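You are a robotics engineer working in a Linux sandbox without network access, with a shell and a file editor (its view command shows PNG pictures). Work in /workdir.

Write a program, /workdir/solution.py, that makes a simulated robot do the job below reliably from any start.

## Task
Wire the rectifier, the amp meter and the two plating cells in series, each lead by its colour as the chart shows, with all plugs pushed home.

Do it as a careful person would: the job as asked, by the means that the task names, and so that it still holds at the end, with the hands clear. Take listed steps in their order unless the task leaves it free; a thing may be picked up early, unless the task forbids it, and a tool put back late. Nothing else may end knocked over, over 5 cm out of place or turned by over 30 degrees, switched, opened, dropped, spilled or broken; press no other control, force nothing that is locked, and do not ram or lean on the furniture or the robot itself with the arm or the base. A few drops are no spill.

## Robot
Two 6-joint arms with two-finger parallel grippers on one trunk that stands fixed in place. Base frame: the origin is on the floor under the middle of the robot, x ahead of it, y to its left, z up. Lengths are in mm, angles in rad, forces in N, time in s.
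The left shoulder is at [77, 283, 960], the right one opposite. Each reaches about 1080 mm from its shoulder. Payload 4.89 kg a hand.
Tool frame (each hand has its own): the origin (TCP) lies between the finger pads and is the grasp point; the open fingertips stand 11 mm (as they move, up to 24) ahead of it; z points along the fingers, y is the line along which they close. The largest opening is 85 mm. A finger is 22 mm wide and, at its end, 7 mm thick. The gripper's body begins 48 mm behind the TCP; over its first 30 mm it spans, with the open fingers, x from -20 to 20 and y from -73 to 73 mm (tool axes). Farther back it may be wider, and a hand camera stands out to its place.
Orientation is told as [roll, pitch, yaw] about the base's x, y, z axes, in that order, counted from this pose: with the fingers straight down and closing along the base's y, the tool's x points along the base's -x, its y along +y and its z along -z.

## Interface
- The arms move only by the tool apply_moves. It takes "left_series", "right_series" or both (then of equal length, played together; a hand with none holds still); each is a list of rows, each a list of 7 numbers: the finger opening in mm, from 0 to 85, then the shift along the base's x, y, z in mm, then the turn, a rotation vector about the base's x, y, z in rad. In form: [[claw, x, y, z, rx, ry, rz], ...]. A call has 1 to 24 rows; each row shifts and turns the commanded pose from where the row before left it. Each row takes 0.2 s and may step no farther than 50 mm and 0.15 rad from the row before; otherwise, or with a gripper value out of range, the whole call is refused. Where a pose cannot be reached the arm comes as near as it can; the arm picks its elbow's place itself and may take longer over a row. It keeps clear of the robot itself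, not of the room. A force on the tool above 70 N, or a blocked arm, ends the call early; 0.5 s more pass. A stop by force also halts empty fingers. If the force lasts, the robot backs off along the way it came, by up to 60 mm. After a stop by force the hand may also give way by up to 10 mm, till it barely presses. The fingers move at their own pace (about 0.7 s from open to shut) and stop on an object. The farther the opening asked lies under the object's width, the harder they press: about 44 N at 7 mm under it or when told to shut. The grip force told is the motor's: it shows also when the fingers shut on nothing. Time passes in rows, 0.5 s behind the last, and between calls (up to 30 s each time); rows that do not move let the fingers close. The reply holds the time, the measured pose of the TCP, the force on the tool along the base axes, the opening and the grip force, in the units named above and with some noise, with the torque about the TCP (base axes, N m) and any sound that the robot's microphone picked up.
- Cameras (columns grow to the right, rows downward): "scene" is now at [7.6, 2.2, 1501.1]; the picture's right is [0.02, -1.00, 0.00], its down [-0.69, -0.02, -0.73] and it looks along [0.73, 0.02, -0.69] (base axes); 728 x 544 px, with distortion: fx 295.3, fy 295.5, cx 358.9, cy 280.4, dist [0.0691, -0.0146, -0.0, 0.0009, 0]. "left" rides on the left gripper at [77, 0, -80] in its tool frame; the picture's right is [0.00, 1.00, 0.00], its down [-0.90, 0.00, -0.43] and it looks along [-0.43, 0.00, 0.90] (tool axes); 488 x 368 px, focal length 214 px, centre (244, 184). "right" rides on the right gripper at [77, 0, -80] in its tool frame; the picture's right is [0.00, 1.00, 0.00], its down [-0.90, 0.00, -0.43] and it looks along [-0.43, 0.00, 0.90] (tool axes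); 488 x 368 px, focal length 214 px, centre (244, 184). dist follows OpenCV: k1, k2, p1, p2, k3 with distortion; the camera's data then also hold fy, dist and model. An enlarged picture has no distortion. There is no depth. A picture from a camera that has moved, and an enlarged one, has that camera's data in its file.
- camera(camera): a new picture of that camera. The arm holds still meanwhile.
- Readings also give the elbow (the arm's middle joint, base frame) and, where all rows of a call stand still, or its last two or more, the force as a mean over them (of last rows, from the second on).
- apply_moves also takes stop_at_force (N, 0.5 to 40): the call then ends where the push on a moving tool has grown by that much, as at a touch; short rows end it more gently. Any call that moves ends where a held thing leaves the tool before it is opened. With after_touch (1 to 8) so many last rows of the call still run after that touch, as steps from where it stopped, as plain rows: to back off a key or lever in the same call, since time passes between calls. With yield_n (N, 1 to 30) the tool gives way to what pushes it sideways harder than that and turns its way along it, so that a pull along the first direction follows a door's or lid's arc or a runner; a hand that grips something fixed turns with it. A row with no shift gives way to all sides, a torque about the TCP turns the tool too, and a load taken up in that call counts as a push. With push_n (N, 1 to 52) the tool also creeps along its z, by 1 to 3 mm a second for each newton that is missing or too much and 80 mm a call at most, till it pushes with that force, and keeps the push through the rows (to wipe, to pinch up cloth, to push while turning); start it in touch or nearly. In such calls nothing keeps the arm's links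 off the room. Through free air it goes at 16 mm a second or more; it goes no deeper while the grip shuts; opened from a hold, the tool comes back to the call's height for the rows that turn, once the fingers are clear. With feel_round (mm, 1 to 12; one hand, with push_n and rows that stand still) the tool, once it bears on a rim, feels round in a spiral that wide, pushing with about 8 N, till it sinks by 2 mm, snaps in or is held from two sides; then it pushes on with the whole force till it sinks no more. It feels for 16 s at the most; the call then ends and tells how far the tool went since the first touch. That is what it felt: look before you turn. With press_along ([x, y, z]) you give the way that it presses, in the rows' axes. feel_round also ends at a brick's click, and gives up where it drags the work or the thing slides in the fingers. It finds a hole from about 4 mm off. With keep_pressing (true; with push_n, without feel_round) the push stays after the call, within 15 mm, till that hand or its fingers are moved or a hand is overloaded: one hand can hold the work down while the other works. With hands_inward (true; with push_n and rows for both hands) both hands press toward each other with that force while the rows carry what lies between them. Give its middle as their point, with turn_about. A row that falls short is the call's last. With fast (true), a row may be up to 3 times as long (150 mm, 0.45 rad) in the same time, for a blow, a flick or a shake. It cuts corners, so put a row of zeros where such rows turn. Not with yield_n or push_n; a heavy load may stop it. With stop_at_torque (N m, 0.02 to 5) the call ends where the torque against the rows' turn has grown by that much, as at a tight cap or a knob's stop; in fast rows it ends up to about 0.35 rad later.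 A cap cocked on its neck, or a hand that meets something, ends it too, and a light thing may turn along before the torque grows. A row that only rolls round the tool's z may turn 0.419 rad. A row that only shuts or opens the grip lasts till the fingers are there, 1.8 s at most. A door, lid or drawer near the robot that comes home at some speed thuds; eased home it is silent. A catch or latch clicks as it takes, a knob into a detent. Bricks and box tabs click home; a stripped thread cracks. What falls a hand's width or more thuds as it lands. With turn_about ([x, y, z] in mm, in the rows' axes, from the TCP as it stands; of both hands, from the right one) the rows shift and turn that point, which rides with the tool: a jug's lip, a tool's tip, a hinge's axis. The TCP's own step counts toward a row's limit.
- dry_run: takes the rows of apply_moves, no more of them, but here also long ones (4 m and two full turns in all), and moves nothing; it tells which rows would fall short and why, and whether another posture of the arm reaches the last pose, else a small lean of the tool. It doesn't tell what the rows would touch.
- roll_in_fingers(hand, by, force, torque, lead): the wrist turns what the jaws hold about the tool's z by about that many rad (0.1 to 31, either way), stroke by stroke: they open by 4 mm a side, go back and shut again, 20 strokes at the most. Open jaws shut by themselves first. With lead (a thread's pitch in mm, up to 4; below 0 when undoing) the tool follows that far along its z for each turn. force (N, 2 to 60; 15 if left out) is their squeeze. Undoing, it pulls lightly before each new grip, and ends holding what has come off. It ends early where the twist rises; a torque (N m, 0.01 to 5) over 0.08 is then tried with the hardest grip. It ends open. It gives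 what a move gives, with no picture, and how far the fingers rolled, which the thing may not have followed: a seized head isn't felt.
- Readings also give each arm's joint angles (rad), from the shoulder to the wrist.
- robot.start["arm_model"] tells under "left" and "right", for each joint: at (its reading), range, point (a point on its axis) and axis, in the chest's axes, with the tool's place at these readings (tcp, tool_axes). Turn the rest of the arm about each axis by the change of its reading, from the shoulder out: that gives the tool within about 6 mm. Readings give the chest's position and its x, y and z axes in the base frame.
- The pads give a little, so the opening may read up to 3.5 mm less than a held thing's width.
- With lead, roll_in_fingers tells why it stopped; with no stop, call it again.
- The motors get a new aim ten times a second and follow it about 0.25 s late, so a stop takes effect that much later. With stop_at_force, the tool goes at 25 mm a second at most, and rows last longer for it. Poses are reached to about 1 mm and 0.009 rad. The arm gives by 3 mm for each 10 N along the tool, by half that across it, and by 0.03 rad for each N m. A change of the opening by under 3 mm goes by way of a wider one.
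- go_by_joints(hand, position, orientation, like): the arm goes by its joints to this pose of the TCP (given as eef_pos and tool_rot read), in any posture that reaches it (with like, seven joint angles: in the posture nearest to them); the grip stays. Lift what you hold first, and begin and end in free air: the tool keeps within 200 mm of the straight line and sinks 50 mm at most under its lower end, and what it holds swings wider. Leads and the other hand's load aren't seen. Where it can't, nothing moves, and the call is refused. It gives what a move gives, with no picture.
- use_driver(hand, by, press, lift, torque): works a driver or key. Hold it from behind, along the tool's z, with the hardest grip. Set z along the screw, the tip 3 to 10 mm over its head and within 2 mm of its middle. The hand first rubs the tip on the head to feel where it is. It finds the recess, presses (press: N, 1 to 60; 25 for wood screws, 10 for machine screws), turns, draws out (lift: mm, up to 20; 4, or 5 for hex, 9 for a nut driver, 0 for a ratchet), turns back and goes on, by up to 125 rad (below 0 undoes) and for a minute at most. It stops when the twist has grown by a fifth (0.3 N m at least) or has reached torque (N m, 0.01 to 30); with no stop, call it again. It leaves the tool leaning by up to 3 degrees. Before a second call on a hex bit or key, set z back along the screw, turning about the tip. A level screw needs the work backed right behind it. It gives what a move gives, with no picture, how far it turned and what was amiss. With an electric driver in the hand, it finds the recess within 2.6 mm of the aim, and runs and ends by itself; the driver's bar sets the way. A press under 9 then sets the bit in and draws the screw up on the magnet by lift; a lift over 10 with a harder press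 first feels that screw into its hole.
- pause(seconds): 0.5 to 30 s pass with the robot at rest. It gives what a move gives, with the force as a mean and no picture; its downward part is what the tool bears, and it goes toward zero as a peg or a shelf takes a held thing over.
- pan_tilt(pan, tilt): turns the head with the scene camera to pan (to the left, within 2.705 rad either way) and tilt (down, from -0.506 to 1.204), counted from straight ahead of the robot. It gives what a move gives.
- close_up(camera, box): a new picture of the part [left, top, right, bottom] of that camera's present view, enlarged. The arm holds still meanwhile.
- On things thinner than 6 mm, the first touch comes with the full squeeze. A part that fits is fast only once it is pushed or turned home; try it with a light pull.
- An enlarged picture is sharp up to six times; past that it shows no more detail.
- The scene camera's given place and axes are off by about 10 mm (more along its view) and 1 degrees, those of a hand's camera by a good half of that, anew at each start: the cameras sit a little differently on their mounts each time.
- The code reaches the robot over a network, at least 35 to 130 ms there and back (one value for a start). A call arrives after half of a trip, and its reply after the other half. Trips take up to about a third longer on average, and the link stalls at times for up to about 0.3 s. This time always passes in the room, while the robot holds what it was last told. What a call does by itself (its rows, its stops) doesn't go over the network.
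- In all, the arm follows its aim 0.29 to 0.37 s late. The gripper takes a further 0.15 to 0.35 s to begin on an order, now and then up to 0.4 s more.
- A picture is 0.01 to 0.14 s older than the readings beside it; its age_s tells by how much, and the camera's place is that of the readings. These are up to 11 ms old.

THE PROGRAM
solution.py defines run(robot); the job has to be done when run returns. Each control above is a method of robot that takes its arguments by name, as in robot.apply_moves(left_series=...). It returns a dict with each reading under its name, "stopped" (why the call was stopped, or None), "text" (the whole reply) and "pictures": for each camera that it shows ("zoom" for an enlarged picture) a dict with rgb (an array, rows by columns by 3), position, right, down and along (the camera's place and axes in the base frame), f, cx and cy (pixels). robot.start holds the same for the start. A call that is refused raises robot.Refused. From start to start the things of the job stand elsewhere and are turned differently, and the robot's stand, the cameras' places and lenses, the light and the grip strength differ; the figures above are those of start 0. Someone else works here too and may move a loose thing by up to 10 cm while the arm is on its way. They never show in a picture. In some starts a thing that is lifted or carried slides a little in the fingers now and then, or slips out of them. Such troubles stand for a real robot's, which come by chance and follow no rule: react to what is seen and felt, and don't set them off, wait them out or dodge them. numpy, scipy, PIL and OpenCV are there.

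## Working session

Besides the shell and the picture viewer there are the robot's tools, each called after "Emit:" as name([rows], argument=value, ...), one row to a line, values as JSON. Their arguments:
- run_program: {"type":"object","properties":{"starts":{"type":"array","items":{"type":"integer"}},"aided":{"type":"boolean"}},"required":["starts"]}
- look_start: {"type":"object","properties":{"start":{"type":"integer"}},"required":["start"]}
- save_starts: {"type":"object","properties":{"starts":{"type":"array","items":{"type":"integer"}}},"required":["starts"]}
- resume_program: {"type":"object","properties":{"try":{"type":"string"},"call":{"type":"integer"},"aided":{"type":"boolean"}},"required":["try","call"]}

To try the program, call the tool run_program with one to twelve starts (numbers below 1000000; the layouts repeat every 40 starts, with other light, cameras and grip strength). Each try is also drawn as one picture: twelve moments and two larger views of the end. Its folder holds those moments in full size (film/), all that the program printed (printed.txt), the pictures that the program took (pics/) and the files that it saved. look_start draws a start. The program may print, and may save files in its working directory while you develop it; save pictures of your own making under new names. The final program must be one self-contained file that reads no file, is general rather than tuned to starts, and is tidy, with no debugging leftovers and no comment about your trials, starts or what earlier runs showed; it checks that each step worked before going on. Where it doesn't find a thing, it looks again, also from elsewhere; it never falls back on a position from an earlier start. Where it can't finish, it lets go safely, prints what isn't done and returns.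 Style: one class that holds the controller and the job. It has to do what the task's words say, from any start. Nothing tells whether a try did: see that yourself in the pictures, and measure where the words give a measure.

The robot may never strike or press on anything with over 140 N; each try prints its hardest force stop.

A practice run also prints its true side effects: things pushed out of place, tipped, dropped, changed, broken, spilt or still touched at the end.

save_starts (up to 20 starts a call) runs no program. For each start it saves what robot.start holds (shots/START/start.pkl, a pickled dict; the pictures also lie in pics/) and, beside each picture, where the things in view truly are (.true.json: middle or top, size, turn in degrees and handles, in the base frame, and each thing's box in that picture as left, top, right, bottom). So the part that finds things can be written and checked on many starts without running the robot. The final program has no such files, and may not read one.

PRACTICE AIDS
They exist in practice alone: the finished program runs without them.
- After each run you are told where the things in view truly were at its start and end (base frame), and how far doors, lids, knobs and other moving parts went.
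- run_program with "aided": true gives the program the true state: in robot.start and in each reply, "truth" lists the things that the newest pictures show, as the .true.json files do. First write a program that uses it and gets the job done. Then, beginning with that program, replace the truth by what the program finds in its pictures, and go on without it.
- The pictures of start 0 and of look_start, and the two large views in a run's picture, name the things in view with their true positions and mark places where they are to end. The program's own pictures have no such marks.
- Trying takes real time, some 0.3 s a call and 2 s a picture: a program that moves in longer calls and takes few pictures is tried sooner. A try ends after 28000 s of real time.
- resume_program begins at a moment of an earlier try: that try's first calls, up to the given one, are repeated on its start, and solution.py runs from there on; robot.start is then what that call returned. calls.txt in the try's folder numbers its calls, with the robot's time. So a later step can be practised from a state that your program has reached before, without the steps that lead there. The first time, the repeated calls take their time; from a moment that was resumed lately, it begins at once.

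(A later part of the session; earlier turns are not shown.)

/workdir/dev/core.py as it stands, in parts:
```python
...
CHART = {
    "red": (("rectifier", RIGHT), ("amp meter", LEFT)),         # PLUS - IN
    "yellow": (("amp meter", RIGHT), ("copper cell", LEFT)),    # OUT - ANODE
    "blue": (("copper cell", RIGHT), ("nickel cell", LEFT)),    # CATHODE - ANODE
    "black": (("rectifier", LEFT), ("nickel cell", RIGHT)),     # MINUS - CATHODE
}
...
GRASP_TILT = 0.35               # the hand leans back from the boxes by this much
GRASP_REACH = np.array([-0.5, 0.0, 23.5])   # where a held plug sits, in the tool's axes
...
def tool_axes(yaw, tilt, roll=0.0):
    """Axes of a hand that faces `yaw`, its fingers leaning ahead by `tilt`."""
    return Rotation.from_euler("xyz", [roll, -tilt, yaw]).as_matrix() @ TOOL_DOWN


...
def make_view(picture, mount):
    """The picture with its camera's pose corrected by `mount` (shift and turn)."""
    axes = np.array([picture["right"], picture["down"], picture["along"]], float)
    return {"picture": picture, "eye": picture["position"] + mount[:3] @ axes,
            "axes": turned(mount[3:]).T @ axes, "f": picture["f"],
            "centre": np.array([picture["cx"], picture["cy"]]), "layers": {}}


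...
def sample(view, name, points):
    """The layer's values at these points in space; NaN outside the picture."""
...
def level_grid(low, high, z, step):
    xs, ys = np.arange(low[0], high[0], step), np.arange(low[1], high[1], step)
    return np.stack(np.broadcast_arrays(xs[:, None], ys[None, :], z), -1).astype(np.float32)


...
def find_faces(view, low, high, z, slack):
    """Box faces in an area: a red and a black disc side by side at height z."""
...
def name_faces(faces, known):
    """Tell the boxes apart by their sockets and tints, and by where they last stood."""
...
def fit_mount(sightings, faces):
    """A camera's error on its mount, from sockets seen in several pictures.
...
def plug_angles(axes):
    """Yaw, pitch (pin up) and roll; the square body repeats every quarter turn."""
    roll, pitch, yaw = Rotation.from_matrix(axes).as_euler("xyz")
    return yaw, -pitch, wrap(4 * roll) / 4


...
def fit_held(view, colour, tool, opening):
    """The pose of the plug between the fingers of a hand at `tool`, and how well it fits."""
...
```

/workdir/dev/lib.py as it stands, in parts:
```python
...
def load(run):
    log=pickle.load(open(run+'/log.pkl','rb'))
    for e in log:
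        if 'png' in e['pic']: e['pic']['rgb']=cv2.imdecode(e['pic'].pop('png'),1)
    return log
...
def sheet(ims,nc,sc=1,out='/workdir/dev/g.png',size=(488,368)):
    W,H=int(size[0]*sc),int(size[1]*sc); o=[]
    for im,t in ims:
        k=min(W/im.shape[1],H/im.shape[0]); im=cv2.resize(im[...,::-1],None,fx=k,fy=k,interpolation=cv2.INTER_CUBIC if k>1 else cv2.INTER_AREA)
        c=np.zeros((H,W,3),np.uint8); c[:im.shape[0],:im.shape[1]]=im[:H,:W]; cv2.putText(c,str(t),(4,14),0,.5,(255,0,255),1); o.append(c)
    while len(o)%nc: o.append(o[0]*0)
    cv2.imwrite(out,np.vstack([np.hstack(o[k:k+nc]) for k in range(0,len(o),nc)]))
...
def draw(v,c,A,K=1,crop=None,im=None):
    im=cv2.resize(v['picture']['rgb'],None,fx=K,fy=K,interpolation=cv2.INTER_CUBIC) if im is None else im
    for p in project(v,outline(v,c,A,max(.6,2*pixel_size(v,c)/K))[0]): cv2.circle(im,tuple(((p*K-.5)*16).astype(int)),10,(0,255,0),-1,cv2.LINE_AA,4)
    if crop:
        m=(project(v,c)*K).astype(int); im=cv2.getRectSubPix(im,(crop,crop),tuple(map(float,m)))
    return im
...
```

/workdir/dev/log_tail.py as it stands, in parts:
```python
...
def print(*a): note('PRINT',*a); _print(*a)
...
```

View /workdir/runs/054_start4031/film.png

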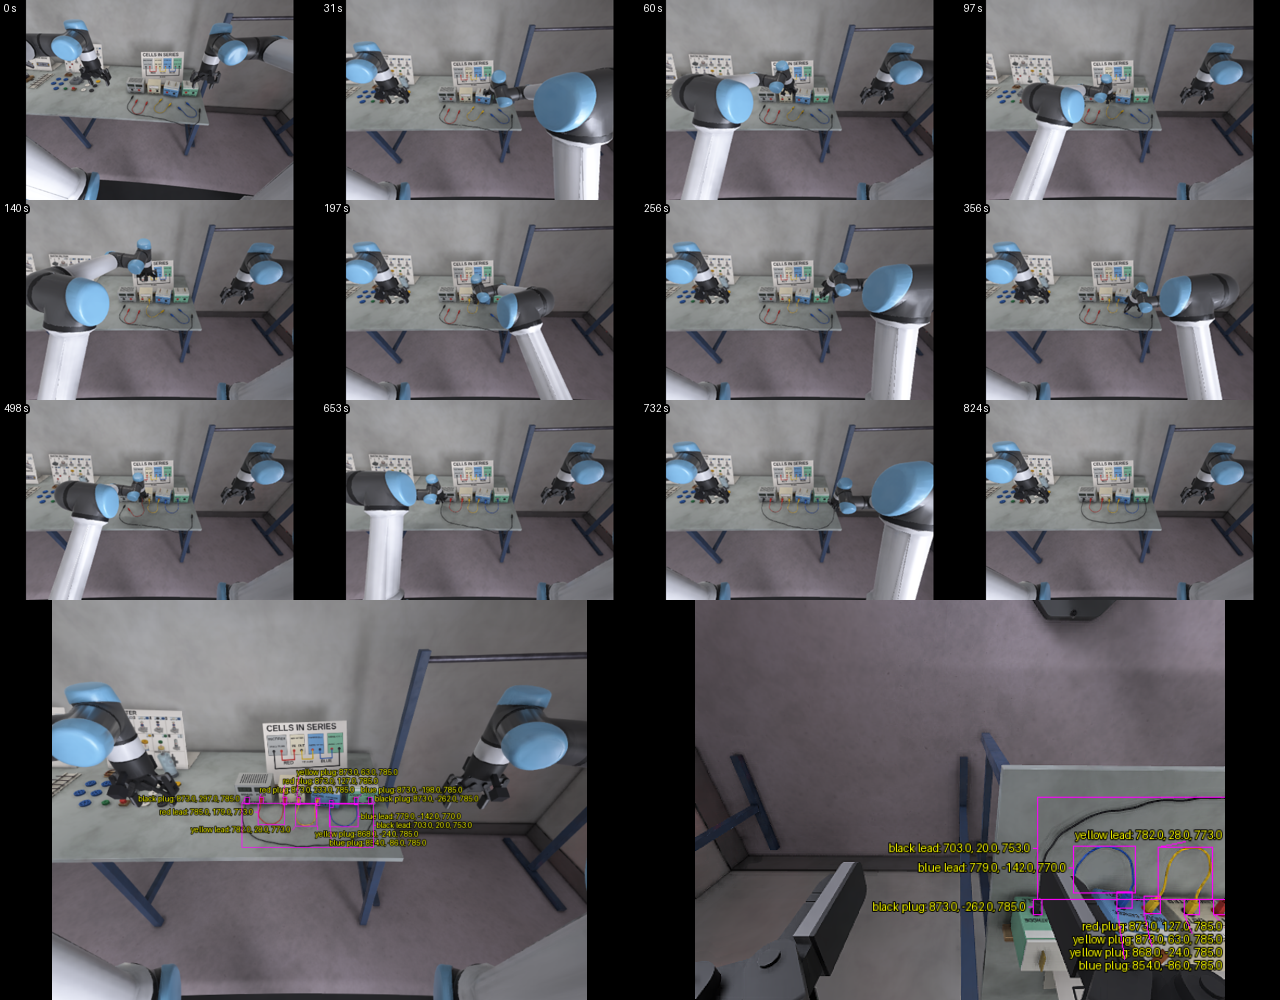

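View /workdir/dev/g.png

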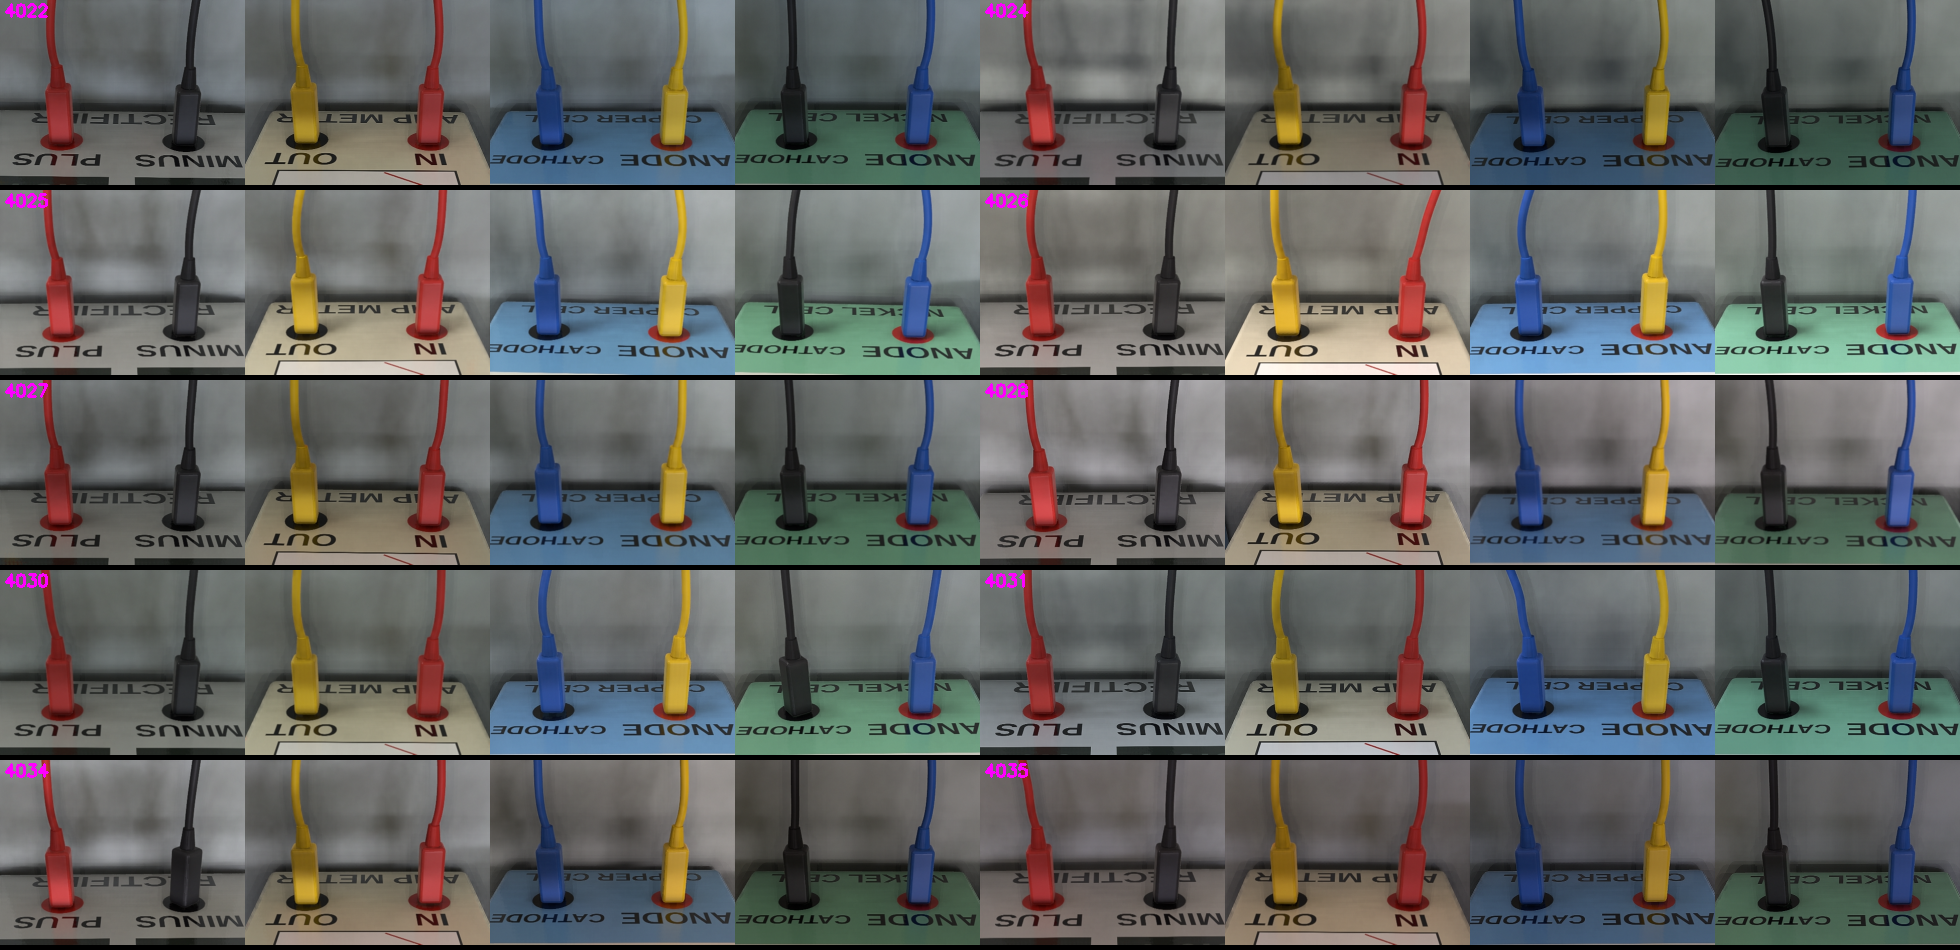

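```bash
cd /workdir && cat dev/lib.py | head -60; ls runs/053_start4004/pics/*.png | xargs -n1 basename | sort -n | tr '\n' ' '; echo; head -5 runs/053_start4004/calls.txt; grep -n close_up runs/053_start4004/calls.txt | head -70
```

```text
import pickle,cv2,numpy as np,sys,glob
sys.path.insert(0,'/workdir/dev')
from core import *
np.set_printoptions(precision=2,suppress=True,linewidth=200)
def load(run):
    log=pickle.load(open(run+'/log.pkl','rb'))
    for e in log:
        if 'png' in e['pic']: e['pic']['rgb']=cv2.imdecode(e['pic'].pop('png'),1)
    return log
def view(e): return make_view(e['pic'],e.get('mount',np.zeros(6)))
def sheet(ims,nc,sc=1,out='/workdir/dev/g.png',size=(488,368)):
    W,H=int(size[0]*sc),int(size[1]*sc); o=[]
    for im,t in ims:
        k=min(W/im.shape[1],H/im.shape[0]); im=cv2.resize(im[...,::-1],None,fx=k,fy=k,interpolation=cv2.INTER_CUBIC if k>1 else cv2.INTER_AREA)
        c=np.zeros((H,W,3),np.uint8); c[:im.shape[0],:im.shape[1]]=im[:H,:W]; cv2.putText(c,str(t),(4,14),0,.5,(255,0,255),1); o.append(c)
    while len(o)%nc: o.append(o[0]*0)
    cv2.imwrite(out,np.vstack([np.hstack(o[k:k+nc]) for k in range(0,len(o),nc)]))
def tool(e):
    h=e['cam']; return np.array(e['st'][h+'_eef_pos']),Rotation.from_euler('xyz',e['st'][h+'_tool_rot']).as_matrix()@TOOL_DOWN
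def draw(v,c,A,K=1,crop=None,im=None):
    im=cv2.resize(v['picture']['rgb'],None,fx=K,fy=K,interpolation=cv2.INTER_CUBIC) if im is None else im
    for p in project(v,outline(v,c,A,max(.6,2*pixel_size(v,c)/K))[0]): cv2.circle(im,tuple(((p*K-.5)*16).astype(int)),10,(0,255,0),-1,cv2.LINE_AA,4)
    if crop:
        m=(project(v,c)*K).astype(int); im=cv2.getRectSubPix(im,(crop,crop),tuple(map(float,m)))
    return im
def tplug(e,col,near,yaw=None):
    ts=[t for t in e['st']['truth'] if t['name']==col+' plug']
    if not ts: return None
    t=min(ts,key=lambda t:np.linalg.norm(np.array(t['centre'])-near)); A=plug_axes(np.radians(t['yaw']+90) if yaw is None else yaw,np.radians(t['tilt']-90))
    return np.array(t['centre'])-2.5*A[:,0],A
000_left.png 000_right.png 000_scene.png 006_scene.png 007_zoom.png 009_left.png 012_left.png 014_left.png 017_left.png 020_left.png 024_right.png 027_right.png 029_right.png 032_right.png 035_right.png 039_zoom.png 040_zoom.png 044_left.png 047_left.png 062_left.png 064_zoom.png 105_left.png 107_zoom.png 111_zoom.png 116_right.png 119_right.png 133_right.png 135_zoom.png 173_right.png 176_zoom.png 178_zoom.png 182_left.png 184_left.png 196_left.png 199_zoom.png 230_left.png 234_zoom.png 236_zoom.png 240_left.png 243_left.png 255_left.png 258_zoom.png 289_left.png 291_zoom.png 294_zoom.png 298_left.png 300_left.png 312_left.png 314_zoom.png 344_left.png 347_zoom.png 349_zoom.png 352_right.png 354_right.png 366_right.png 368_zoom.png 397_right.png 400_zoom.png 403_zoom.png 408_right.png 410_right.png 422_right.png 424_zoom.png 436_right.png 438_zoom.png 440_zoom.png 443_right.png 445_right.png 457_right.png 459_zoom.png 469_right.png 471_zoom.png 474_zoom.png 478_right.png 480_right.png 491_right.png 493_zoom.png 523_right.png 525_zoom.png 527_zoom.png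 532_right.png 534_right.png 545_right.png 547_zoom.png 557_right.png 559_zoom.png 561_zoom.png 564_right.png 567_right.png 579_right.png 581_zoom.png 611_right.png 613_zoom.png 616_left.png 618_zoom.png 620_left.png 622_zoom.png 626_right.png 628_zoom.png 631_right.png 633_zoom.png 
1 2.1 s apply_moves
2 4.4 s apply_moves
3 5.5 s pan_tilt
4 6.5 s pause
5 6.6 s camera
6:6 6.7 s close_up
32:32 46.9 s close_up
33:33 47.8 s close_up
52:52 88.9 s close_up
87:87 142.8 s close_up
90:90 147.5 s close_up
110:110 190.2 s close_up
146:146 245.2 s close_up
148:148 248.7 s close_up
166:166 289.0 s close_up
198:198 339.8 s close_up
200:200 342.7 s close_up
220:220 384.9 s close_up
251:251 433.3 s close_up
254:254 438.0 s close_up
272:272 477.1 s close_up
303:303 526.0 s close_up
305:305 528.9 s close_up
323:323 568.0 s close_up
353:353 615.2 s close_up
356:356 619.1 s close_up
376:376 657.2 s close_up
389:389 685.6 s close_up
391:391 688.5 s close_up
409:409 724.2 s close_up
421:421 751.6 s close_up
424:424 756.1 s close_up
442:442 790.8 s close_up
473:473 839.6 s close_up
475:475 843.0 s close_up
494:494 879.1 s close_up
505:505 905.3 s close_up
507:507 908.1 s close_up
526:526 944.4 s close_up
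557:557 993.0 s close_up
562:562 1000.4 s close_up
566:566 1004.2 s close_up
572:572 1013.7 s close_up
577:577 1018.3 s close_up
```

```bash
cd /workdir/dev && python - <<'E'
import cv2
from lib import sheet
r='../runs/053_start4004/pics/'
sheet([(cv2.imread(r+f'{n}_zoom.png')[...,::-1],n) for n in (424,459,493,547,581,368)],3,1.2,out='/workdir/dev/held4004.png')
E
```

```text
(no output)
```

View /workdir/dev/held4004.png

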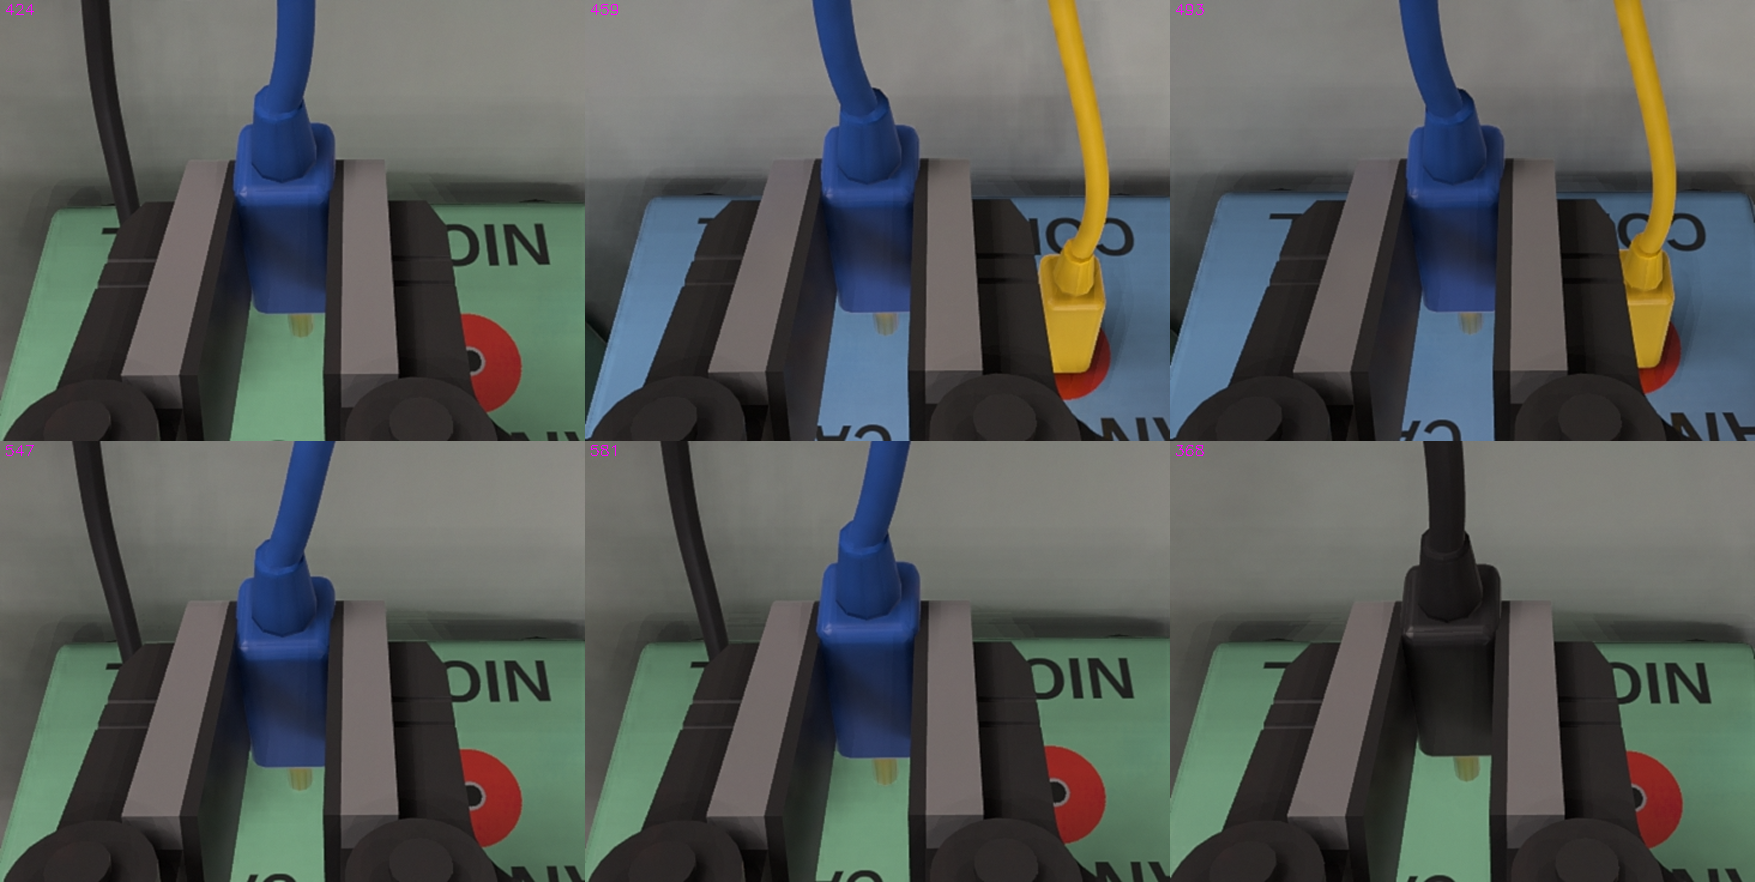

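```bash
cd /workdir && cat runs/053_start4004/pics/424_zoom.json; echo; cat runs/053_start4004/pics/422_right.json; echo; cat runs/053_start4004/pics/000_right.json; echo; ls runs/053_start4004; ls dev | tr '\n' ' '; nproc; cat dev/fin.py
```

```text
{"position": [636.1, -301.2, 872.1], "right": [-0.0816, 0.9966, -0.0024], "down": [0.6926, 0.0584, 0.719], "along": [0.7167, 0.0569, -0.6951], "f": 716.9, "cx": 300.9, "cy": 36.8, "age_s": 0.037}
{"position": [668.5, -298.4, 918.5], "right": [-0.0811, 0.9967, -0.0025], "down": [0.6929, 0.0582, 0.7187], "along": [0.7165, 0.0566, -0.6952], "f": 214.3, "cx": 244.0, "cy": 184.0, "age_s": 0.028}
{"position": [461.8, -154.2, 1172.9], "right": [-0.0012, 1.0, -0.0002], "down": [0.9019, 0.0012, 0.432], "along": [0.432, 0.0004, -0.9019], "f": 214.3, "cx": 244.0, "cy": 184.0, "age_s": 0.037}
calls.txt
film
film.png
pics
printed.txt
solution.py
ba0.py base.py chk.py core.py core_v1.py core_v2.py core_v3.py core_v4.py core_v5.py core_v6.py core_v7.py core_v8.py core_v9.py e1.py e_close.py e_cop.py e_cop2.py e_cop3.py e_faces.py e_faces2.py e_find.py e_held.py e_moved.py e_plugs.py e_seat.py e_seat2.py e_shade.py e_tune.py e_tune2.py ed.py fin.py g.png g2.png grid.py held4004.png lay.py lib.py log_tail.py m0.png m1.png m2.png mk.sh mkres.py mont.py plug0.py plugs_part.py probe.py probe2.py sh.py shade.pkl show.py splay.py t1.py t2.py t_collect.py t_hook.py t_lift.py t_seat.py x.py 2
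import sys,glob,cv2,numpy as np
rows=[]
for run in sys.argv[1:]:
    fs=sorted(glob.glob(run+'/pics/*_zoom.png'),key=lambda f:int(f.split('/')[-1].split('_')[0]))[-4:]
    r=[]
    for f in fs:
        im=cv2.imread(f); k=min(245/im.shape[1],190/im.shape[0]); im=cv2.resize(im,None,fx=k,fy=k,interpolation=cv2.INTER_AREA)
        c=np.zeros((190,245,3),np.uint8); c[:im.shape[0],:im.shape[1]]=im[:190,:245]; r.append(c)
    r=np.hstack(r); cv2.putText(r,run.split('start')[-1],(4,16),0,.55,(255,0,255),2); rows.append(r)
while len(rows)%2: rows.append(rows[0]*0)
cv2.imwrite('/workdir/dev/g.png',np.vstack([np.hstack(rows[k:k+2]) for k in range(0,len(rows),2)]))
```

```bash
cd /workdir && cat dev/e_held.py; sed -n 1155,1182p solution.py; ls runs/*/log.pkl | wc -l; ls runs/*/log.pkl | tail -3; cat dev/mk.sh; cat dev/log_tail.py; df -h /workdir | tail -1
```

```text
from lib import *
import time
ims=[]; rows=[]
for run in sys.argv[1:]:
    log=load(run)
    for i,e in enumerate(log):
        if not (e['tag'].startswith('held') or e['tag']=='see_held'): continue
        col=e.get('colour') or e['tag'].split()[1]; h=e['cam']; b=e['bench'][h] if isinstance(e['bench'],dict) else {'left':741,'right':739.3}[h]
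        v=view(e); t0=time.time(); gap=e['st'][h+'_finger_gap']; c,A,q=fit_held(v,col,tool(e),gap); T=tplug(e,col,c,plug_angles(A)[0]) if 'truth' in e['st'] else None
        d=np.full(3,np.nan); dp=np.nan
        if T and np.linalg.norm((c-T[0])[1])<4: d=c+31*A[:,0]-T[0]-31*T[1][:,0]-[0,0,b-740]; dp=np.degrees(plug_angles(A)[1]-plug_angles(T[1])[1])
        rows.append([*d,dp,q.mean()])
        if q.mean()<.74 or abs(d[2]-.5)>1.6 or abs(d[0])>4 or abs(dp)>4.5 or abs(plug_angles(A)[1])>.15:
            print(run[-11:],i,col,gap,d,f'dp {dp:.1f} pitch {np.degrees(plug_angles(A)[1]):.0f} q {q.mean():.2f}'); ims.append((draw(v,c,A)[:,94:394],f'{run[-2:]} {i}'))
rows=np.array(rows); print(len(rows),np.nanmean(rows,0),np.nanstd(rows,0))
if ims: sheet(ims[:24],8,.8,size=(300,368))
                force = self.state[hand + "_gripper_force"]
                if force > 1.2 and CROWDED_GAP[0] < self.gap(hand) < CROWDED_GAP[1]:
                    return False
                if force > 4:
                    break
        return True

    def pinch(self, hand):
        """Take light hold of the plug between the fingers; True if that had to be higher up, over another lead."""
        opening = self.opening[hand]
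        if self.close_lightly(hand):
            return False
        for higher in (4.5, 2.0):
            self.grip(hand, opening)
            self.play(hand, [self.row(hand, higher * UP), self.row(hand)])
            if self.close_lightly(hand):
                return True
        raise RuntimeError("another lead lies between the fingers")

    def squeeze(self, hand, width):
        self.grip(hand, 0)
        if not self.holding(hand, width):
            raise RuntimeError("the fingers got no firm hold of the plug")

    def draw_out(self, hand, socket):
        """Bring the plug for this socket into the open: if its lead hangs from the next box,
        put the shut fingers into the loop and draw that away from the boxes."""
        other = self.other_end(socket)
119
runs/046_start2033/log.pkl
runs/046_start2036/log.pkl
runs/046_start2038/log.pkl
cd /workdir && cat dev/core.py dev/log_tail.py > solution.py && python -c "import solution"

# ---- dev logging
import pickle, inspect, time, sys
np.set_printoptions(precision=2,suppress=True,linewidth=200)
LOG=[]; TXT=[]
def note(*a): TXT.append(' '.join(str(x) for x in a))
_fs=seated_gap
def seated_gap(view,colour,socket,yaw):
    r=_fs(view,colour,socket,yaw)
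    if r<99: note('  seated',colour,f"gap {r:.1f}")
    return r
_fh=fit_held
def fit_held(view,colour,tool,opening):
    r=_fh(view,colour,tool,opening)
    note('  held',colour,'gap',opening,'at',(r[0]-tool[0])@tool[1],'ang',np.degrees(plug_angles(tool_axes(0,GRASP_TILT)@tool[1].T@r[1])).round(1),f'q {r[2].mean():.2f}')
    return r
class Dev(Wiring):
    n=0
    def call(s,control,**a):
        r=Wiring.call(s,control,**a); s.n+=1
        if r.get('stopped'): note('  STOP call',s.n,[f.function for f in inspect.stack()[2:7]],r['stopped'][:90])
        for k in r:
            if 'reach' in k: note('  REACH',s.n,[f.function for f in inspect.stack()[3:6]],r[k])
        t=r.get('text','')
        if 'heard' in t: note('  call',s.n,t[t.index('heard'):].split('\n')[0][:60])
        return r
    def look(s,camera,points=None):
        v=Wiring.look(s,camera,points); box=None
        fn=[f.function for f in inspect.stack()[1:4]]
        LOG.append(dict(tag={'overview':fn[1],'pick':'see_closer'}.get(fn[0],fn[0]),n=s.n,cam=camera,box=box,pic=v['picture'],mount=s.mounts[camera].copy(),bench=dict(s.bench),colour=getattr(s,'col',None),gaps=dict(s.gaps),name=getattr(s,'nm',None),faces={k:dict(middle=f['middle'],yaw=f['yaw']) for k,f in s.faces.items()},st={k:x for k,x in s.state.items() if k not in('pictures','arm_model','text')}))
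        return v
    def trace(s):
        fr=sys._getframe(2); L=fr.f_locals
        if fr.f_code.co_name=='push_home' and 'depth' in L:
            off=L['off']; note(f"    d {L['depth']:5.1f} off {off@np.cross(UP,L['axis']):4.1f} {off[2]:4.1f} push {L['push']:5.1f} side {L['sideways'].round(1)} bend {L['bending'].round()}",'SNAP' if L['since_snap'] else '')
    def play(s,*a,**k):
        s.trace(); return Wiring.play(s,*a,**k)
    def ease_off(s,*a):
        s.trace(); return Wiring.ease_off(s,*a)
    def inspect(s,hand,name):
        s.nm=name; Wiring.inspect(s,hand,name)
    def reach_in(s,hand,socket,plug,grasp):
        o=overhang(s.hanging(s.colours[socket]),grasp['place'],plug)
        note('  reach way',grasp['way'],'open',grasp['opening'],'score',round(plug['score'],2),'overhang',round(max(o,-999)))
        r=Wiring.reach_in(s,hand,socket,plug,grasp)
        if o>=-8: note('  UNDER',round(o),'aside',r.round(),'call',s.n,'pic',len(LOG))
        return r
    def draw_out(s,*a):
        note('PRINT draw_out',a,'call',s.n); Wiring.draw_out(s,*a)
    def land(s,hand,grasp):
        if grasp['slide'].any(): note('PRINT slide',np.linalg.norm(grasp['slide']).round(),'pic',len(LOG))
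        Wiring.land(s,hand,grasp)
    def grip(s,hand,o):
        Wiring.grip(s,hand,o)
        if sys._getframe(1).f_code.co_name  in('close_lightly','squeeze'): note('  grip',sys._getframe(1).f_code.co_name,o,s.gap(hand),s.state[hand+'_gripper_force'],'call',s.n)
    def pinch(s,hand):
        r=Wiring.pinch(s,hand)
        if r: note('PRINT crowded pic',len(LOG),'call',s.n)
        return r
    def search(s):
        note('PRINT search'); Wiring.search(s)
    def survey(s):
        Wiring.survey(s); note('survey pic',len(LOG)-1,[(p['colour'][:3],round(p['score'],2)) for p in s.lying],'seated',len(s.gaps))
    def serve(s,socket,plug):
        s.col=s.colours[socket]
        note('serve',socket,s.col,'call',s.n,'pic',len(LOG),None if plug is None else (plug['centre'].round(),np.degrees(plug_angles(plug['axes'])).round(),{k:v for k,v in s.grasp_for('scene',plug,s.tried[socket]).items() if k in('opening','fit','way','cost')},round(s.awkwardness(socket,plug))))
        Wiring.serve(s,socket,plug)
_print=print
def print(*a): note('PRINT',*a); _print(*a)
def save():
    open('trace.txt','w').write('\n'.join(TXT)+'\n')
    for e in LOG:
        p=dict(e['pic']); p['png']=cv2.imencode('.png',p.pop('rgb'))[1]; e['pic']=p
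    pickle.dump(LOG,open('log.pkl','wb'))
WORST=False
FAULT=False
class Faulty(Dev):
    '''test only: lets go of plugs on the way, and leaves plugs half in'''
    def __init__(s,robot):
        Dev.__init__(s,robot); s.rng=np.random.default_rng(int(abs(robot.start['pictures']['scene']['position'][0])*1000)); s.faults=0
    def carry(s,hand,place,axes=None):
        if s.holding(hand) and s.faults<5 and s.rng.random()<0.06:
            s.faults+=1; here=s.pose(hand)[0]; s.move(hand,here+(place-here)*s.rng.random(),guard=6)
            note('PRINT FAULT drop at',s.pose(hand)[0].round(),sys._getframe(1).f_code.co_name,'pic',len(LOG)); s.grip(hand,22); s.grip(hand,0)
        Dev.carry(s,hand,place,axes)
    def push_home(s,hand,socket,aim,tip):
        if s.faults<5 and s.rng.random()<0.15 and sys._getframe(1).f_code.co_name=='insert':
            s.faults+=1; d=s.rng.uniform(6,13); note('PRINT FAULT half in',round(d),'pic',len(LOG))
            s.move(hand,s.pose(hand)[0]+(7+d)*ahead(s.faces[socket[0]]['yaw']),guard=12); return True
        return Dev.push_home(s,hand,socket,aim,tip)
def run(robot):
    w=(Faulty if FAULT else Dev)(robot)
    if WORST:
        def aw(socket,plug):
            colour=plug['colour']; other=next(end for end in CHART[colour] if end!=socket)
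            short=colour!='black'; others=[l['centre'] for l in w.lying if l['colour']!=colour]
            course=np.vstack([w.course(end) for end in ((socket,other) if short else (socket,))])
            return Wiring.awkwardness(w,socket,plug)-(0 if short and other in w.gaps else 38*sum(nearness(course,c) for c in others))-(60 if short and other in w.gaps else 0)
        w.awkwardness=aw
    try: w.run()
    finally: save()
/dev/vda        252G  9.9G   72G  13% /
```

```bash
cd /workdir && grep -h "held" runs/04*/trace.txt | awk '{print $4}' | sort -n | uniq -c; grep -h "held" runs/0[34]*/trace.txt | awk '{print $2, $NF}' | python -c "
import sys,collections,numpy as np
d=collections.defaultdict(list)
for l in sys.stdin:
    c,q=l.split(); d[c].append(float(q))
for c,q in d.items(): print(c,len(q),np.percentile(q,[0,1,5,25,50]).round(2))
"
cat > dev/held_all.py <<'E'
# offline: rebuild mounts and held-plug pictures of tidy runs from their pics/ folders
from lib import *
import json,os
def pic(f):
    j=json.load(open(f[:-4]+'.json')); j={k:np.array(v) if isinstance(v,list) else v for k,v in j.items()}
    j['rgb']=cv2.imread(f)[...,::-1].copy(); return j
s=np.hypot(.9019,.432); NOM=np.array([[0,1,0],[-.9019/s,0,-.432/s],[-.432/s,0,.9019/s]])
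def tool_of(p):
    C=np.array([p['right'],p['down'],p['along']]); A=Rotation.from_matrix(C.T@NOM).as_matrix()
    return p['position']-A@[77,0,-80],A
def build(run):
    fs=sorted(glob.glob(run+'/pics/*.png'),key=lambda f:int(f.split('/')[-1].split('_')[0]))
    num=lambda f:int(f.split('/')[-1].split('_')[0]); kind=lambda f:f.split('_')[-1][:-4]
    mounts={}
    for hand in ('left','right'):
        cal=[f for f in fs if kind(f)==hand and num(f)>0][:5]; S=[]; faces={}
        for f in cal:
            p=pic(f); v=make_view(p,np.zeros(6)); t,_=tool_of(p)
            seen=name_faces(find_faces(v,t[:2]-(60,330),t[:2]+(300,330),785.5,8),{})
            for n in (('rectifier','amp meter') if hand=='left' else ('copper cell','nickel cell')):
                if n in seen: S.append((p,n,seen[n]['pixels'])); faces[n]=seen[n]
        _,f2,mis=fit_mount(S,faces); good=[x for x,m in zip(S,mis) if m<1]
        mounts[hand]=fit_mount(good,f2)[0]
    out=[]; hand=None
    for f in fs:
        if kind(f) in mounts: hand=kind(f)
        if kind(f)=='zoom' and num(f)>45:
            p=pic(f); t=tool_of(p)
            if t[0][2]<845:
                v=make_view(p,mounts[hand]); c=t[0]+t[1]@GRASP_REACH
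                g=c+level_grid((-8,-3),(8,3),6,1.)@(t[1]@tool_axes(0,GRASP_TILT).T).T
                val={n:np.nanmedian(sample(v,n,g)) for n in ('red','yellow','blue')}
                col=max(val,key=val.get); col=col if val[col]>.55 else 'black'
                out.append(dict(run=run,f=f,mount=mounts[hand],tool=t,colour=col))
    return out
if __name__=='__main__':
    for run in sys.argv[1:]:
        o='/workdir/dev/heldc/'+os.path.basename(run)+'.pkl'
        if not os.path.exists(o):
            try: pickle.dump(build(run),open(o,'wb'))
            except Exception as e: print(run,e)
E
mkdir -p dev/heldc && cd dev && time python held_all.py /workdir/runs/053_start4004 && python - <<'E'
from held_all import *
ims=[]
for e in pickle.load(open('heldc/053_start4004.pkl','rb')):
    v=make_view(pic(e['f']),e['mount']); c,A,q=fit_held(v,e['colour'],e['tool'],11.5)
    print(e['f'][-12:],e['colour'],e['mount'],(c-e['tool'][0])@e['tool'][1],np.degrees(plug_angles(A)),q.mean().round(2),len(q))
    if e['colour']=='blue': ims.append((draw(v,c,A,2)[:,188:788],e['f'][-12:]))
sheet(ims,3,1,size=(600,736),out='/workdir/dev/held4004b.png')
E
```

```text
      2 ['play',
      2 at
      8 11.7
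     27 11.8
     27 11.9
     48 12.0
     39 12.1
     27 12.2
     13 12.3
      1 12.4
      2 16.3
      1 16.6
      1 16.8
064_zoom.png yellow [-5.82 -0.98 -6.86 -0.    0.   -0.  ] [-2.51 -1.42 26.9 ] [2.25 1.6  1.48] 0.88 149
135_zoom.png yellow [ 6.69  1.91 13.37  0.    0.01  0.  ] [-1.74 -1.27 24.47] [-0.34  3.14 -1.24] 0.71 134
199_zoom.png red [-5.82 -0.98 -6.86 -0.    0.   -0.  ] [-2.03 -1.52 24.55] [1.08 3.91 2.34] 0.88 153
258_zoom.png red [-5.82 -0.98 -6.86 -0.    0.   -0.  ] [-1.3  -1.63 25.3 ] [5.28 0.67 1.38] 0.82 149
314_zoom.png black [-5.82 -0.98 -6.86 -0.    0.   -0.  ] [-0.42 -1.58 24.89] [-0.11  0.87  2.3 ] 0.84 150
368_zoom.png black [ 6.69  1.91 13.37  0.    0.01  0.  ] [-0.86 -1.22 23.41] [ 5.48  1.09 -1.95] 0.69 121
424_zoom.png blue [ 6.69  1.91 13.37  0.    0.01  0.  ] [-0.65 -1.27 23.36] [ 5.    0.93 -1.44] 0.63 134
459_zoom.png blue [ 6.69  1.91 13.37  0.    0.01  0.  ] [-1.11 -1.25 23.34] [-2.99  0.03 -0.87] 0.7 120
493_zoom.png blue [ 6.69  1.91 13.37  0.    0.01  0.  ] [-1.22 -1.27 23.52] [-3.05 -0.07 -1.  ] 0.68 120
547_zoom.png blue [ 6.69  1.91 13.37  0.    0.01  0.  ] [-1.86 -1.24 22.25] [ 4.69  0.88 -1.49] 0.58 121
581_zoom.png blue [ 6.69  1.91 13.37  0.    0.01  0.  ] [-0.35 -2.25 24.35] [ 2.35 -0.17  2.84] 0.67 140Traceback (most recent call last):
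  File "<string>", line 5, in <module>
    c,q=l.split(); d[c].append(float(q))
                               ~~~~~^^^
ValueError: could not convert string to float: 'the'

real	0m7.582s
user	0m7.398s
sys	0m0.163s
```

View /workdir/dev/held4004b.png

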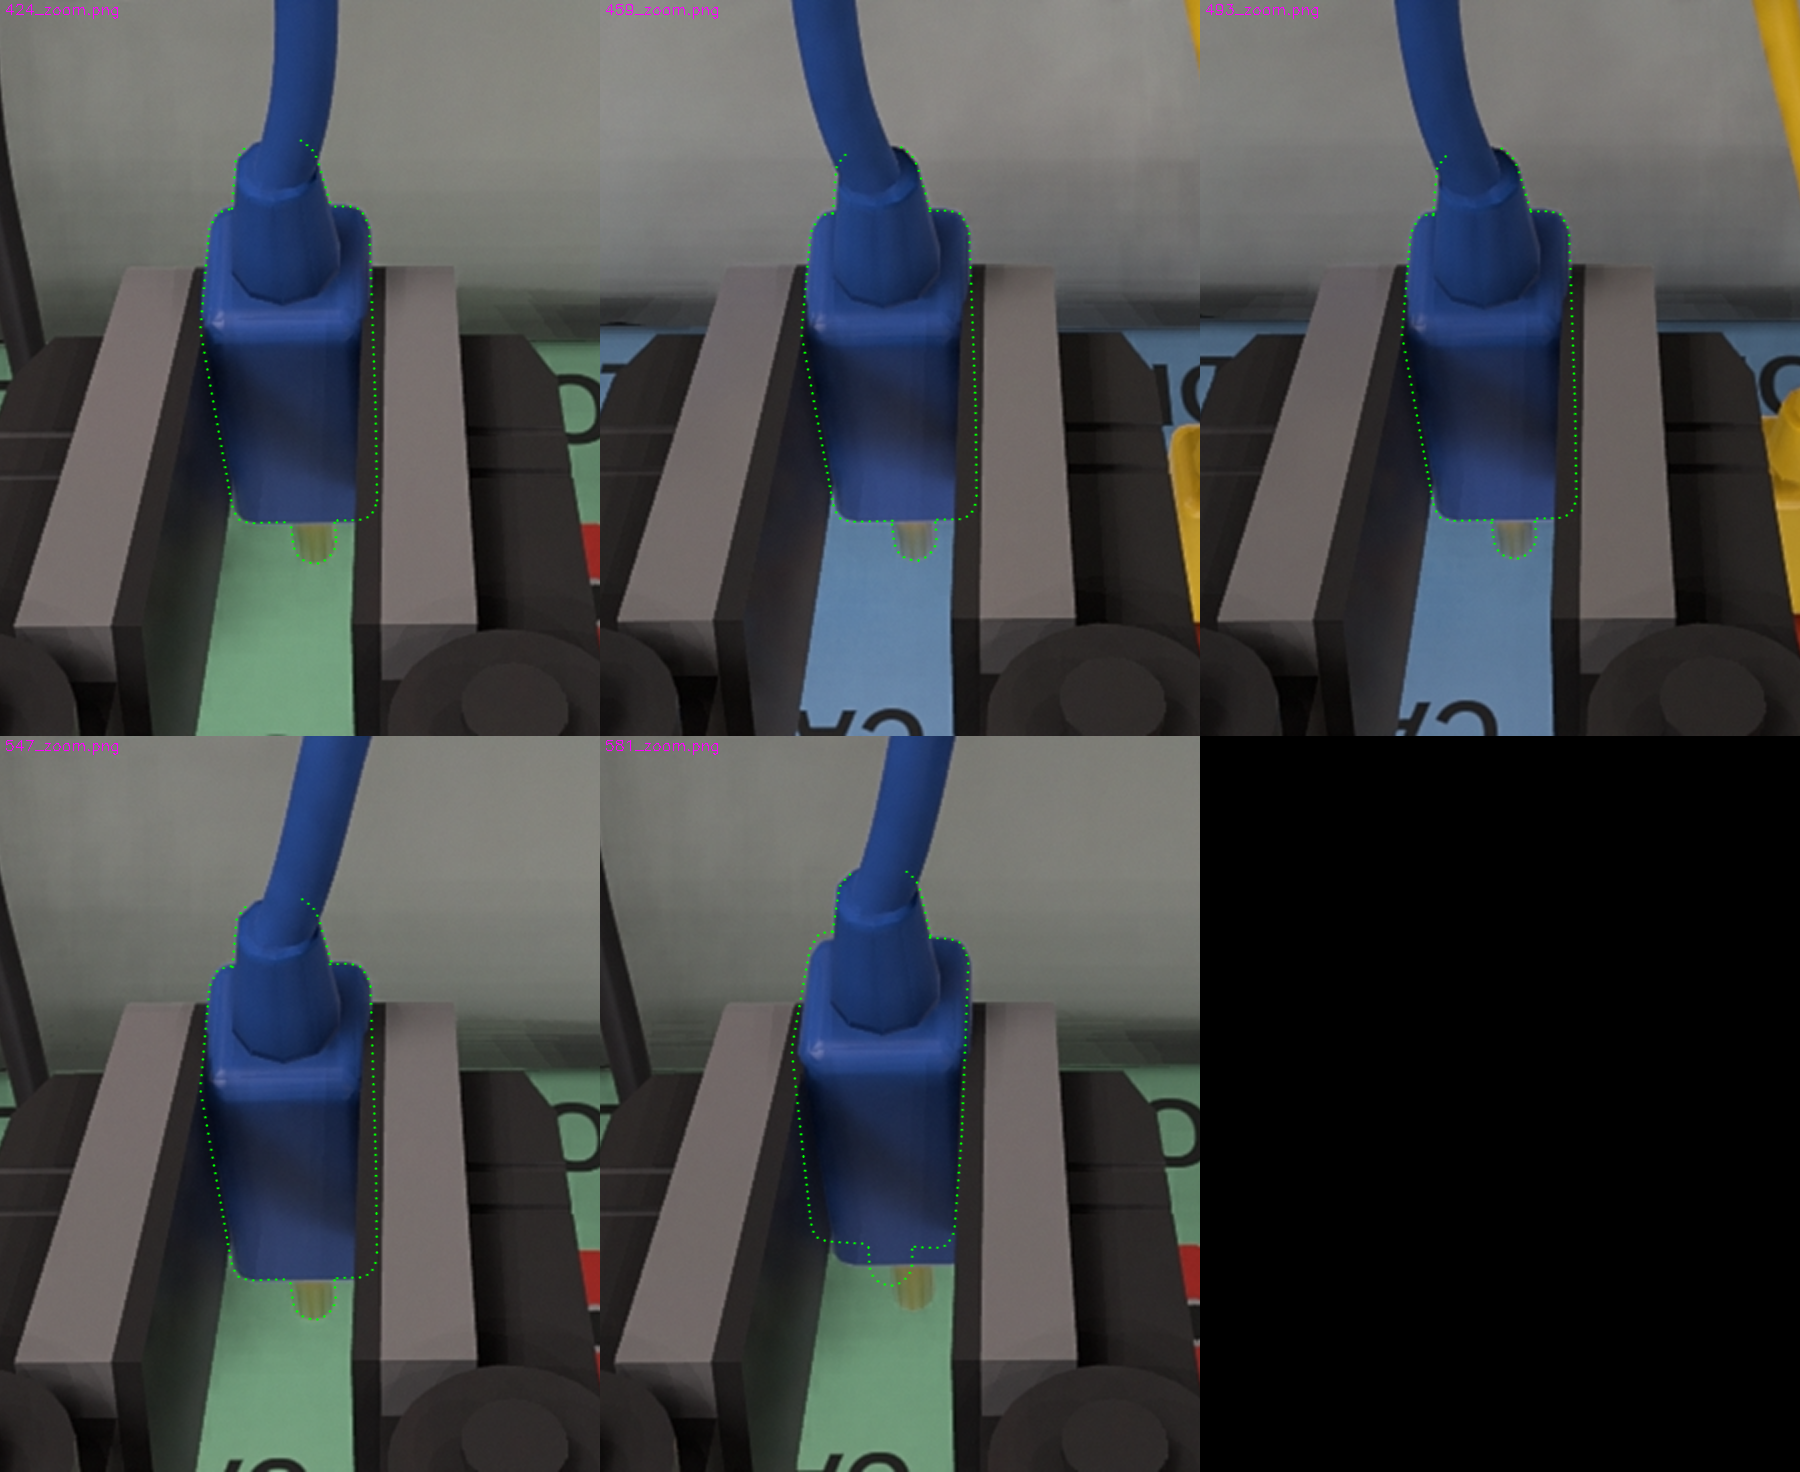

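```bash
cd /workdir/dev && R=($(ls -d /workdir/runs/04[7-9]_* /workdir/runs/05[0-4]_*)); echo ${#R[@]}; h=$(( ${#R[@]} / 2 )); (OMP_NUM_THREADS=1 python held_all.py ${R[@]:0:$h} & OMP_NUM_THREADS=1 python held_all.py ${R[@]:$h} ; wait); ls heldc | wc -l
```

```text
82
/workdir/runs/050_start3018 list index out of range
81
```

```bash
cd /workdir/dev && cat > e_held2.py <<'E'
from held_all import *
import core, multiprocessing as mp, importlib
mod=importlib.import_module(sys.argv[1])
def one(e):
    v=make_view(pic(e['f']),e['mount']); c,A,q=mod.fit_held(v,e['colour'],e['tool'],12.0)
    pl,H=e['tool']; ang=plug_angles(tool_axes(0,GRASP_TILT)@H.T@A)
    return dict(e,c=c,A=A,q=q.mean(),n=len(q),loc=(c-pl)@H,ang=np.degrees(ang),tip=c+31*A[:,0])
if __name__=='__main__':
    E=[e for f in sorted(glob.glob('heldc/*.pkl')) for e in pickle.load(open(f,'rb'))]
    cv2.setNumThreads(1)
    with mp.Pool(2) as p: R=p.map(one,E,8)
    pickle.dump(R,open('held_%s.pkl'%sys.argv[1],'wb'))
    for col in CHART:
        r=[x for x in R if x['colour']==col]
        print(col,len(r),'q',np.percentile([x['q'] for x in r],[0,1,5,25,50]),'y',np.mean([x['loc'][1] for x in r]).round(2),np.std([x['loc'][1] for x in r]).round(2),'yaw sd',np.std([x['ang'][0] for x in r]).round(2),'n',np.mean([x['n'] for x in r]).round())
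    for x in sorted(R,key=lambda x:x['q'])[:25]: print(x['f'][14:],x['colour'],round(x['q'],2),x['loc'],x['ang'],x['mount'][:3])
E
time OMP_NUM_THREADS=1 python e_held2.py core_v9
```

```text
red 163 q [0.75 0.76 0.78 0.8  0.83] y -0.06 0.59 yaw sd 0.36 n 108.0
yellow 163 q [0.64 0.78 0.8  0.83 0.85] y 0.04 0.56 yaw sd 0.31 n 107.0
blue 135 q [0.51 0.58 0.77 0.82 0.84] y 0.08 0.61 yaw sd 0.3 n 103.0
black 196 q [0.2  0.31 0.45 0.8  0.83] y 0.02 0.6 yaw sd 0.39 n 101.0
053_start4008/pics/418_zoom.png black 0.2 [ 4.59 -1.31 26.75] [ 1.42 16.66  5.39] [-6.34  0.48 -2.79]
051_start3073/pics/371_zoom.png black 0.27 [-0.79 -1.58 25.95] [0.74 8.09 9.13] [-11.61  -2.51   0.06]
049_start3035/pics/299_zoom.png black 0.31 [ 1.83 -1.69 28.82] [-0.65 -4.2  -4.54] [-1.   -0.74  5.41]
052_start4010/pics/292_zoom.png black 0.33 [-2.13  1.43 29.32] [-1.57  8.99 -1.37] [ 4.11  0.94 11.17]
047_start3002/pics/374_zoom.png black 0.34 [-0.23  0.16 24.46] [ 1.02 -3.8  -4.66] [-4.85 -1.08  2.97]
051_start3113/pics/346_zoom.png black 0.34 [-1.01 -0.05 21.45] [ 0.34 -1.03  4.87] [0.01 3.44 8.27]
054_start4025/pics/361_zoom.png black 0.34 [ 0.38  1.35 22.04] [  0.07 -14.82  18.68] [-3.16  4.55  4.38]
053_start4017/pics/453_zoom.png black 0.35 [-8.67  0.61 20.42] [ -0.59 -17.76   0.8 ] [ 2.35 -0.31 -6.05]
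053_start4001/pics/246_zoom.png black 0.37 [ 0.35  0.11 25.61] [ -0.77 -18.08   9.68] [-3.16 -7.92  9.64]
049_start3034/pics/417_zoom.png black 0.44 [-2.04  1.19 21.77] [-0.35  0.88  1.26] [ 4.97 -2.98 12.5 ]
051_start3037/pics/266_zoom.png black 0.45 [-7.48  0.69 18.86] [ -0.34 -24.05 -12.34] [-5.8  -2.75 -0.08]
053_start4005/pics/121_zoom.png black 0.47 [-1.75 -0.94 25.08] [-0.54 -5.09 -0.54] [ 3.6  -4.4  -2.51]
053_start4002/pics/252_zoom.png black 0.48 [-0.75  0.68 24.78] [ 0.38 -4.59 -0.88] [ 2.44 -1.04  2.55]
051_start3218/pics/374_zoom.png black 0.49 [-0.57  0.3  24.51] [ 0.57 -4.8  -0.97] [0.94 1.52 3.23]
049_start3033/pics/310_zoom.png black 0.5 [-6.94  0.05 20.47] [ -0.43 -25.02   1.02] [ 1.95 -2.05 -8.11]
053_start4004/pics/547_zoom.png blue 0.51 [-1.83 -1.26 22.21] [ 0.07  0.83 -1.09] [ 6.69  1.91 13.37]
048_start3013/pics/202_zoom.png black 0.53 [-0.7  -0.54 22.76] [ 0.15  0.9  18.8 ] [-6.59 -3.5   1.06]
052_start4020/pics/066_zoom.png black 0.53 [-6.66 -0.51 20.68] [ -0.01 -25.31   2.69] [ 2.32 -1.45 -7.67]
047_start3003/pics/309_zoom.png black 0.54 [-4.98 -0.4  22.87] [  0.51 -26.26   0.15] [-0.02  2.88 -2.72]
054_start4030/pics/402_zoom.png black 0.54 [-6.93  0.12 20.87] [ -0.09 -25.17  -0.16] [ 1.86  0.78 -7.07]
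051_start3058/pics/369_zoom.png black 0.57 [-0.47 -0.47 21.97] [ 0.13  1.43 -0.64] [  0.38  -4.18 -10.73]
053_start4014/pics/305_zoom.png black 0.57 [ 0.31  0.59 21.76] [0.06 2.18 0.58] [-2.51 -0.89  8.73]
053_start4004/pics/424_zoom.png blue 0.58 [-0.67 -1.27 23.39] [ 0.31  0.63 -1.38] [ 6.69  1.91 13.37]
052_start4013/pics/244_zoom.png black 0.58 [-2.67  0.   22.16] [ -0.11   1.11 -17.95] [ 0.93 -1.64 12.18]
053_start4004/pics/493_zoom.png blue 0.59 [-1.24 -1.28 23.57] [ 0.32  0.02 -0.98] [ 6.69  1.91 13.37]
real	1m18.991s
user	2m32.237s
sys	0m3.518s
```

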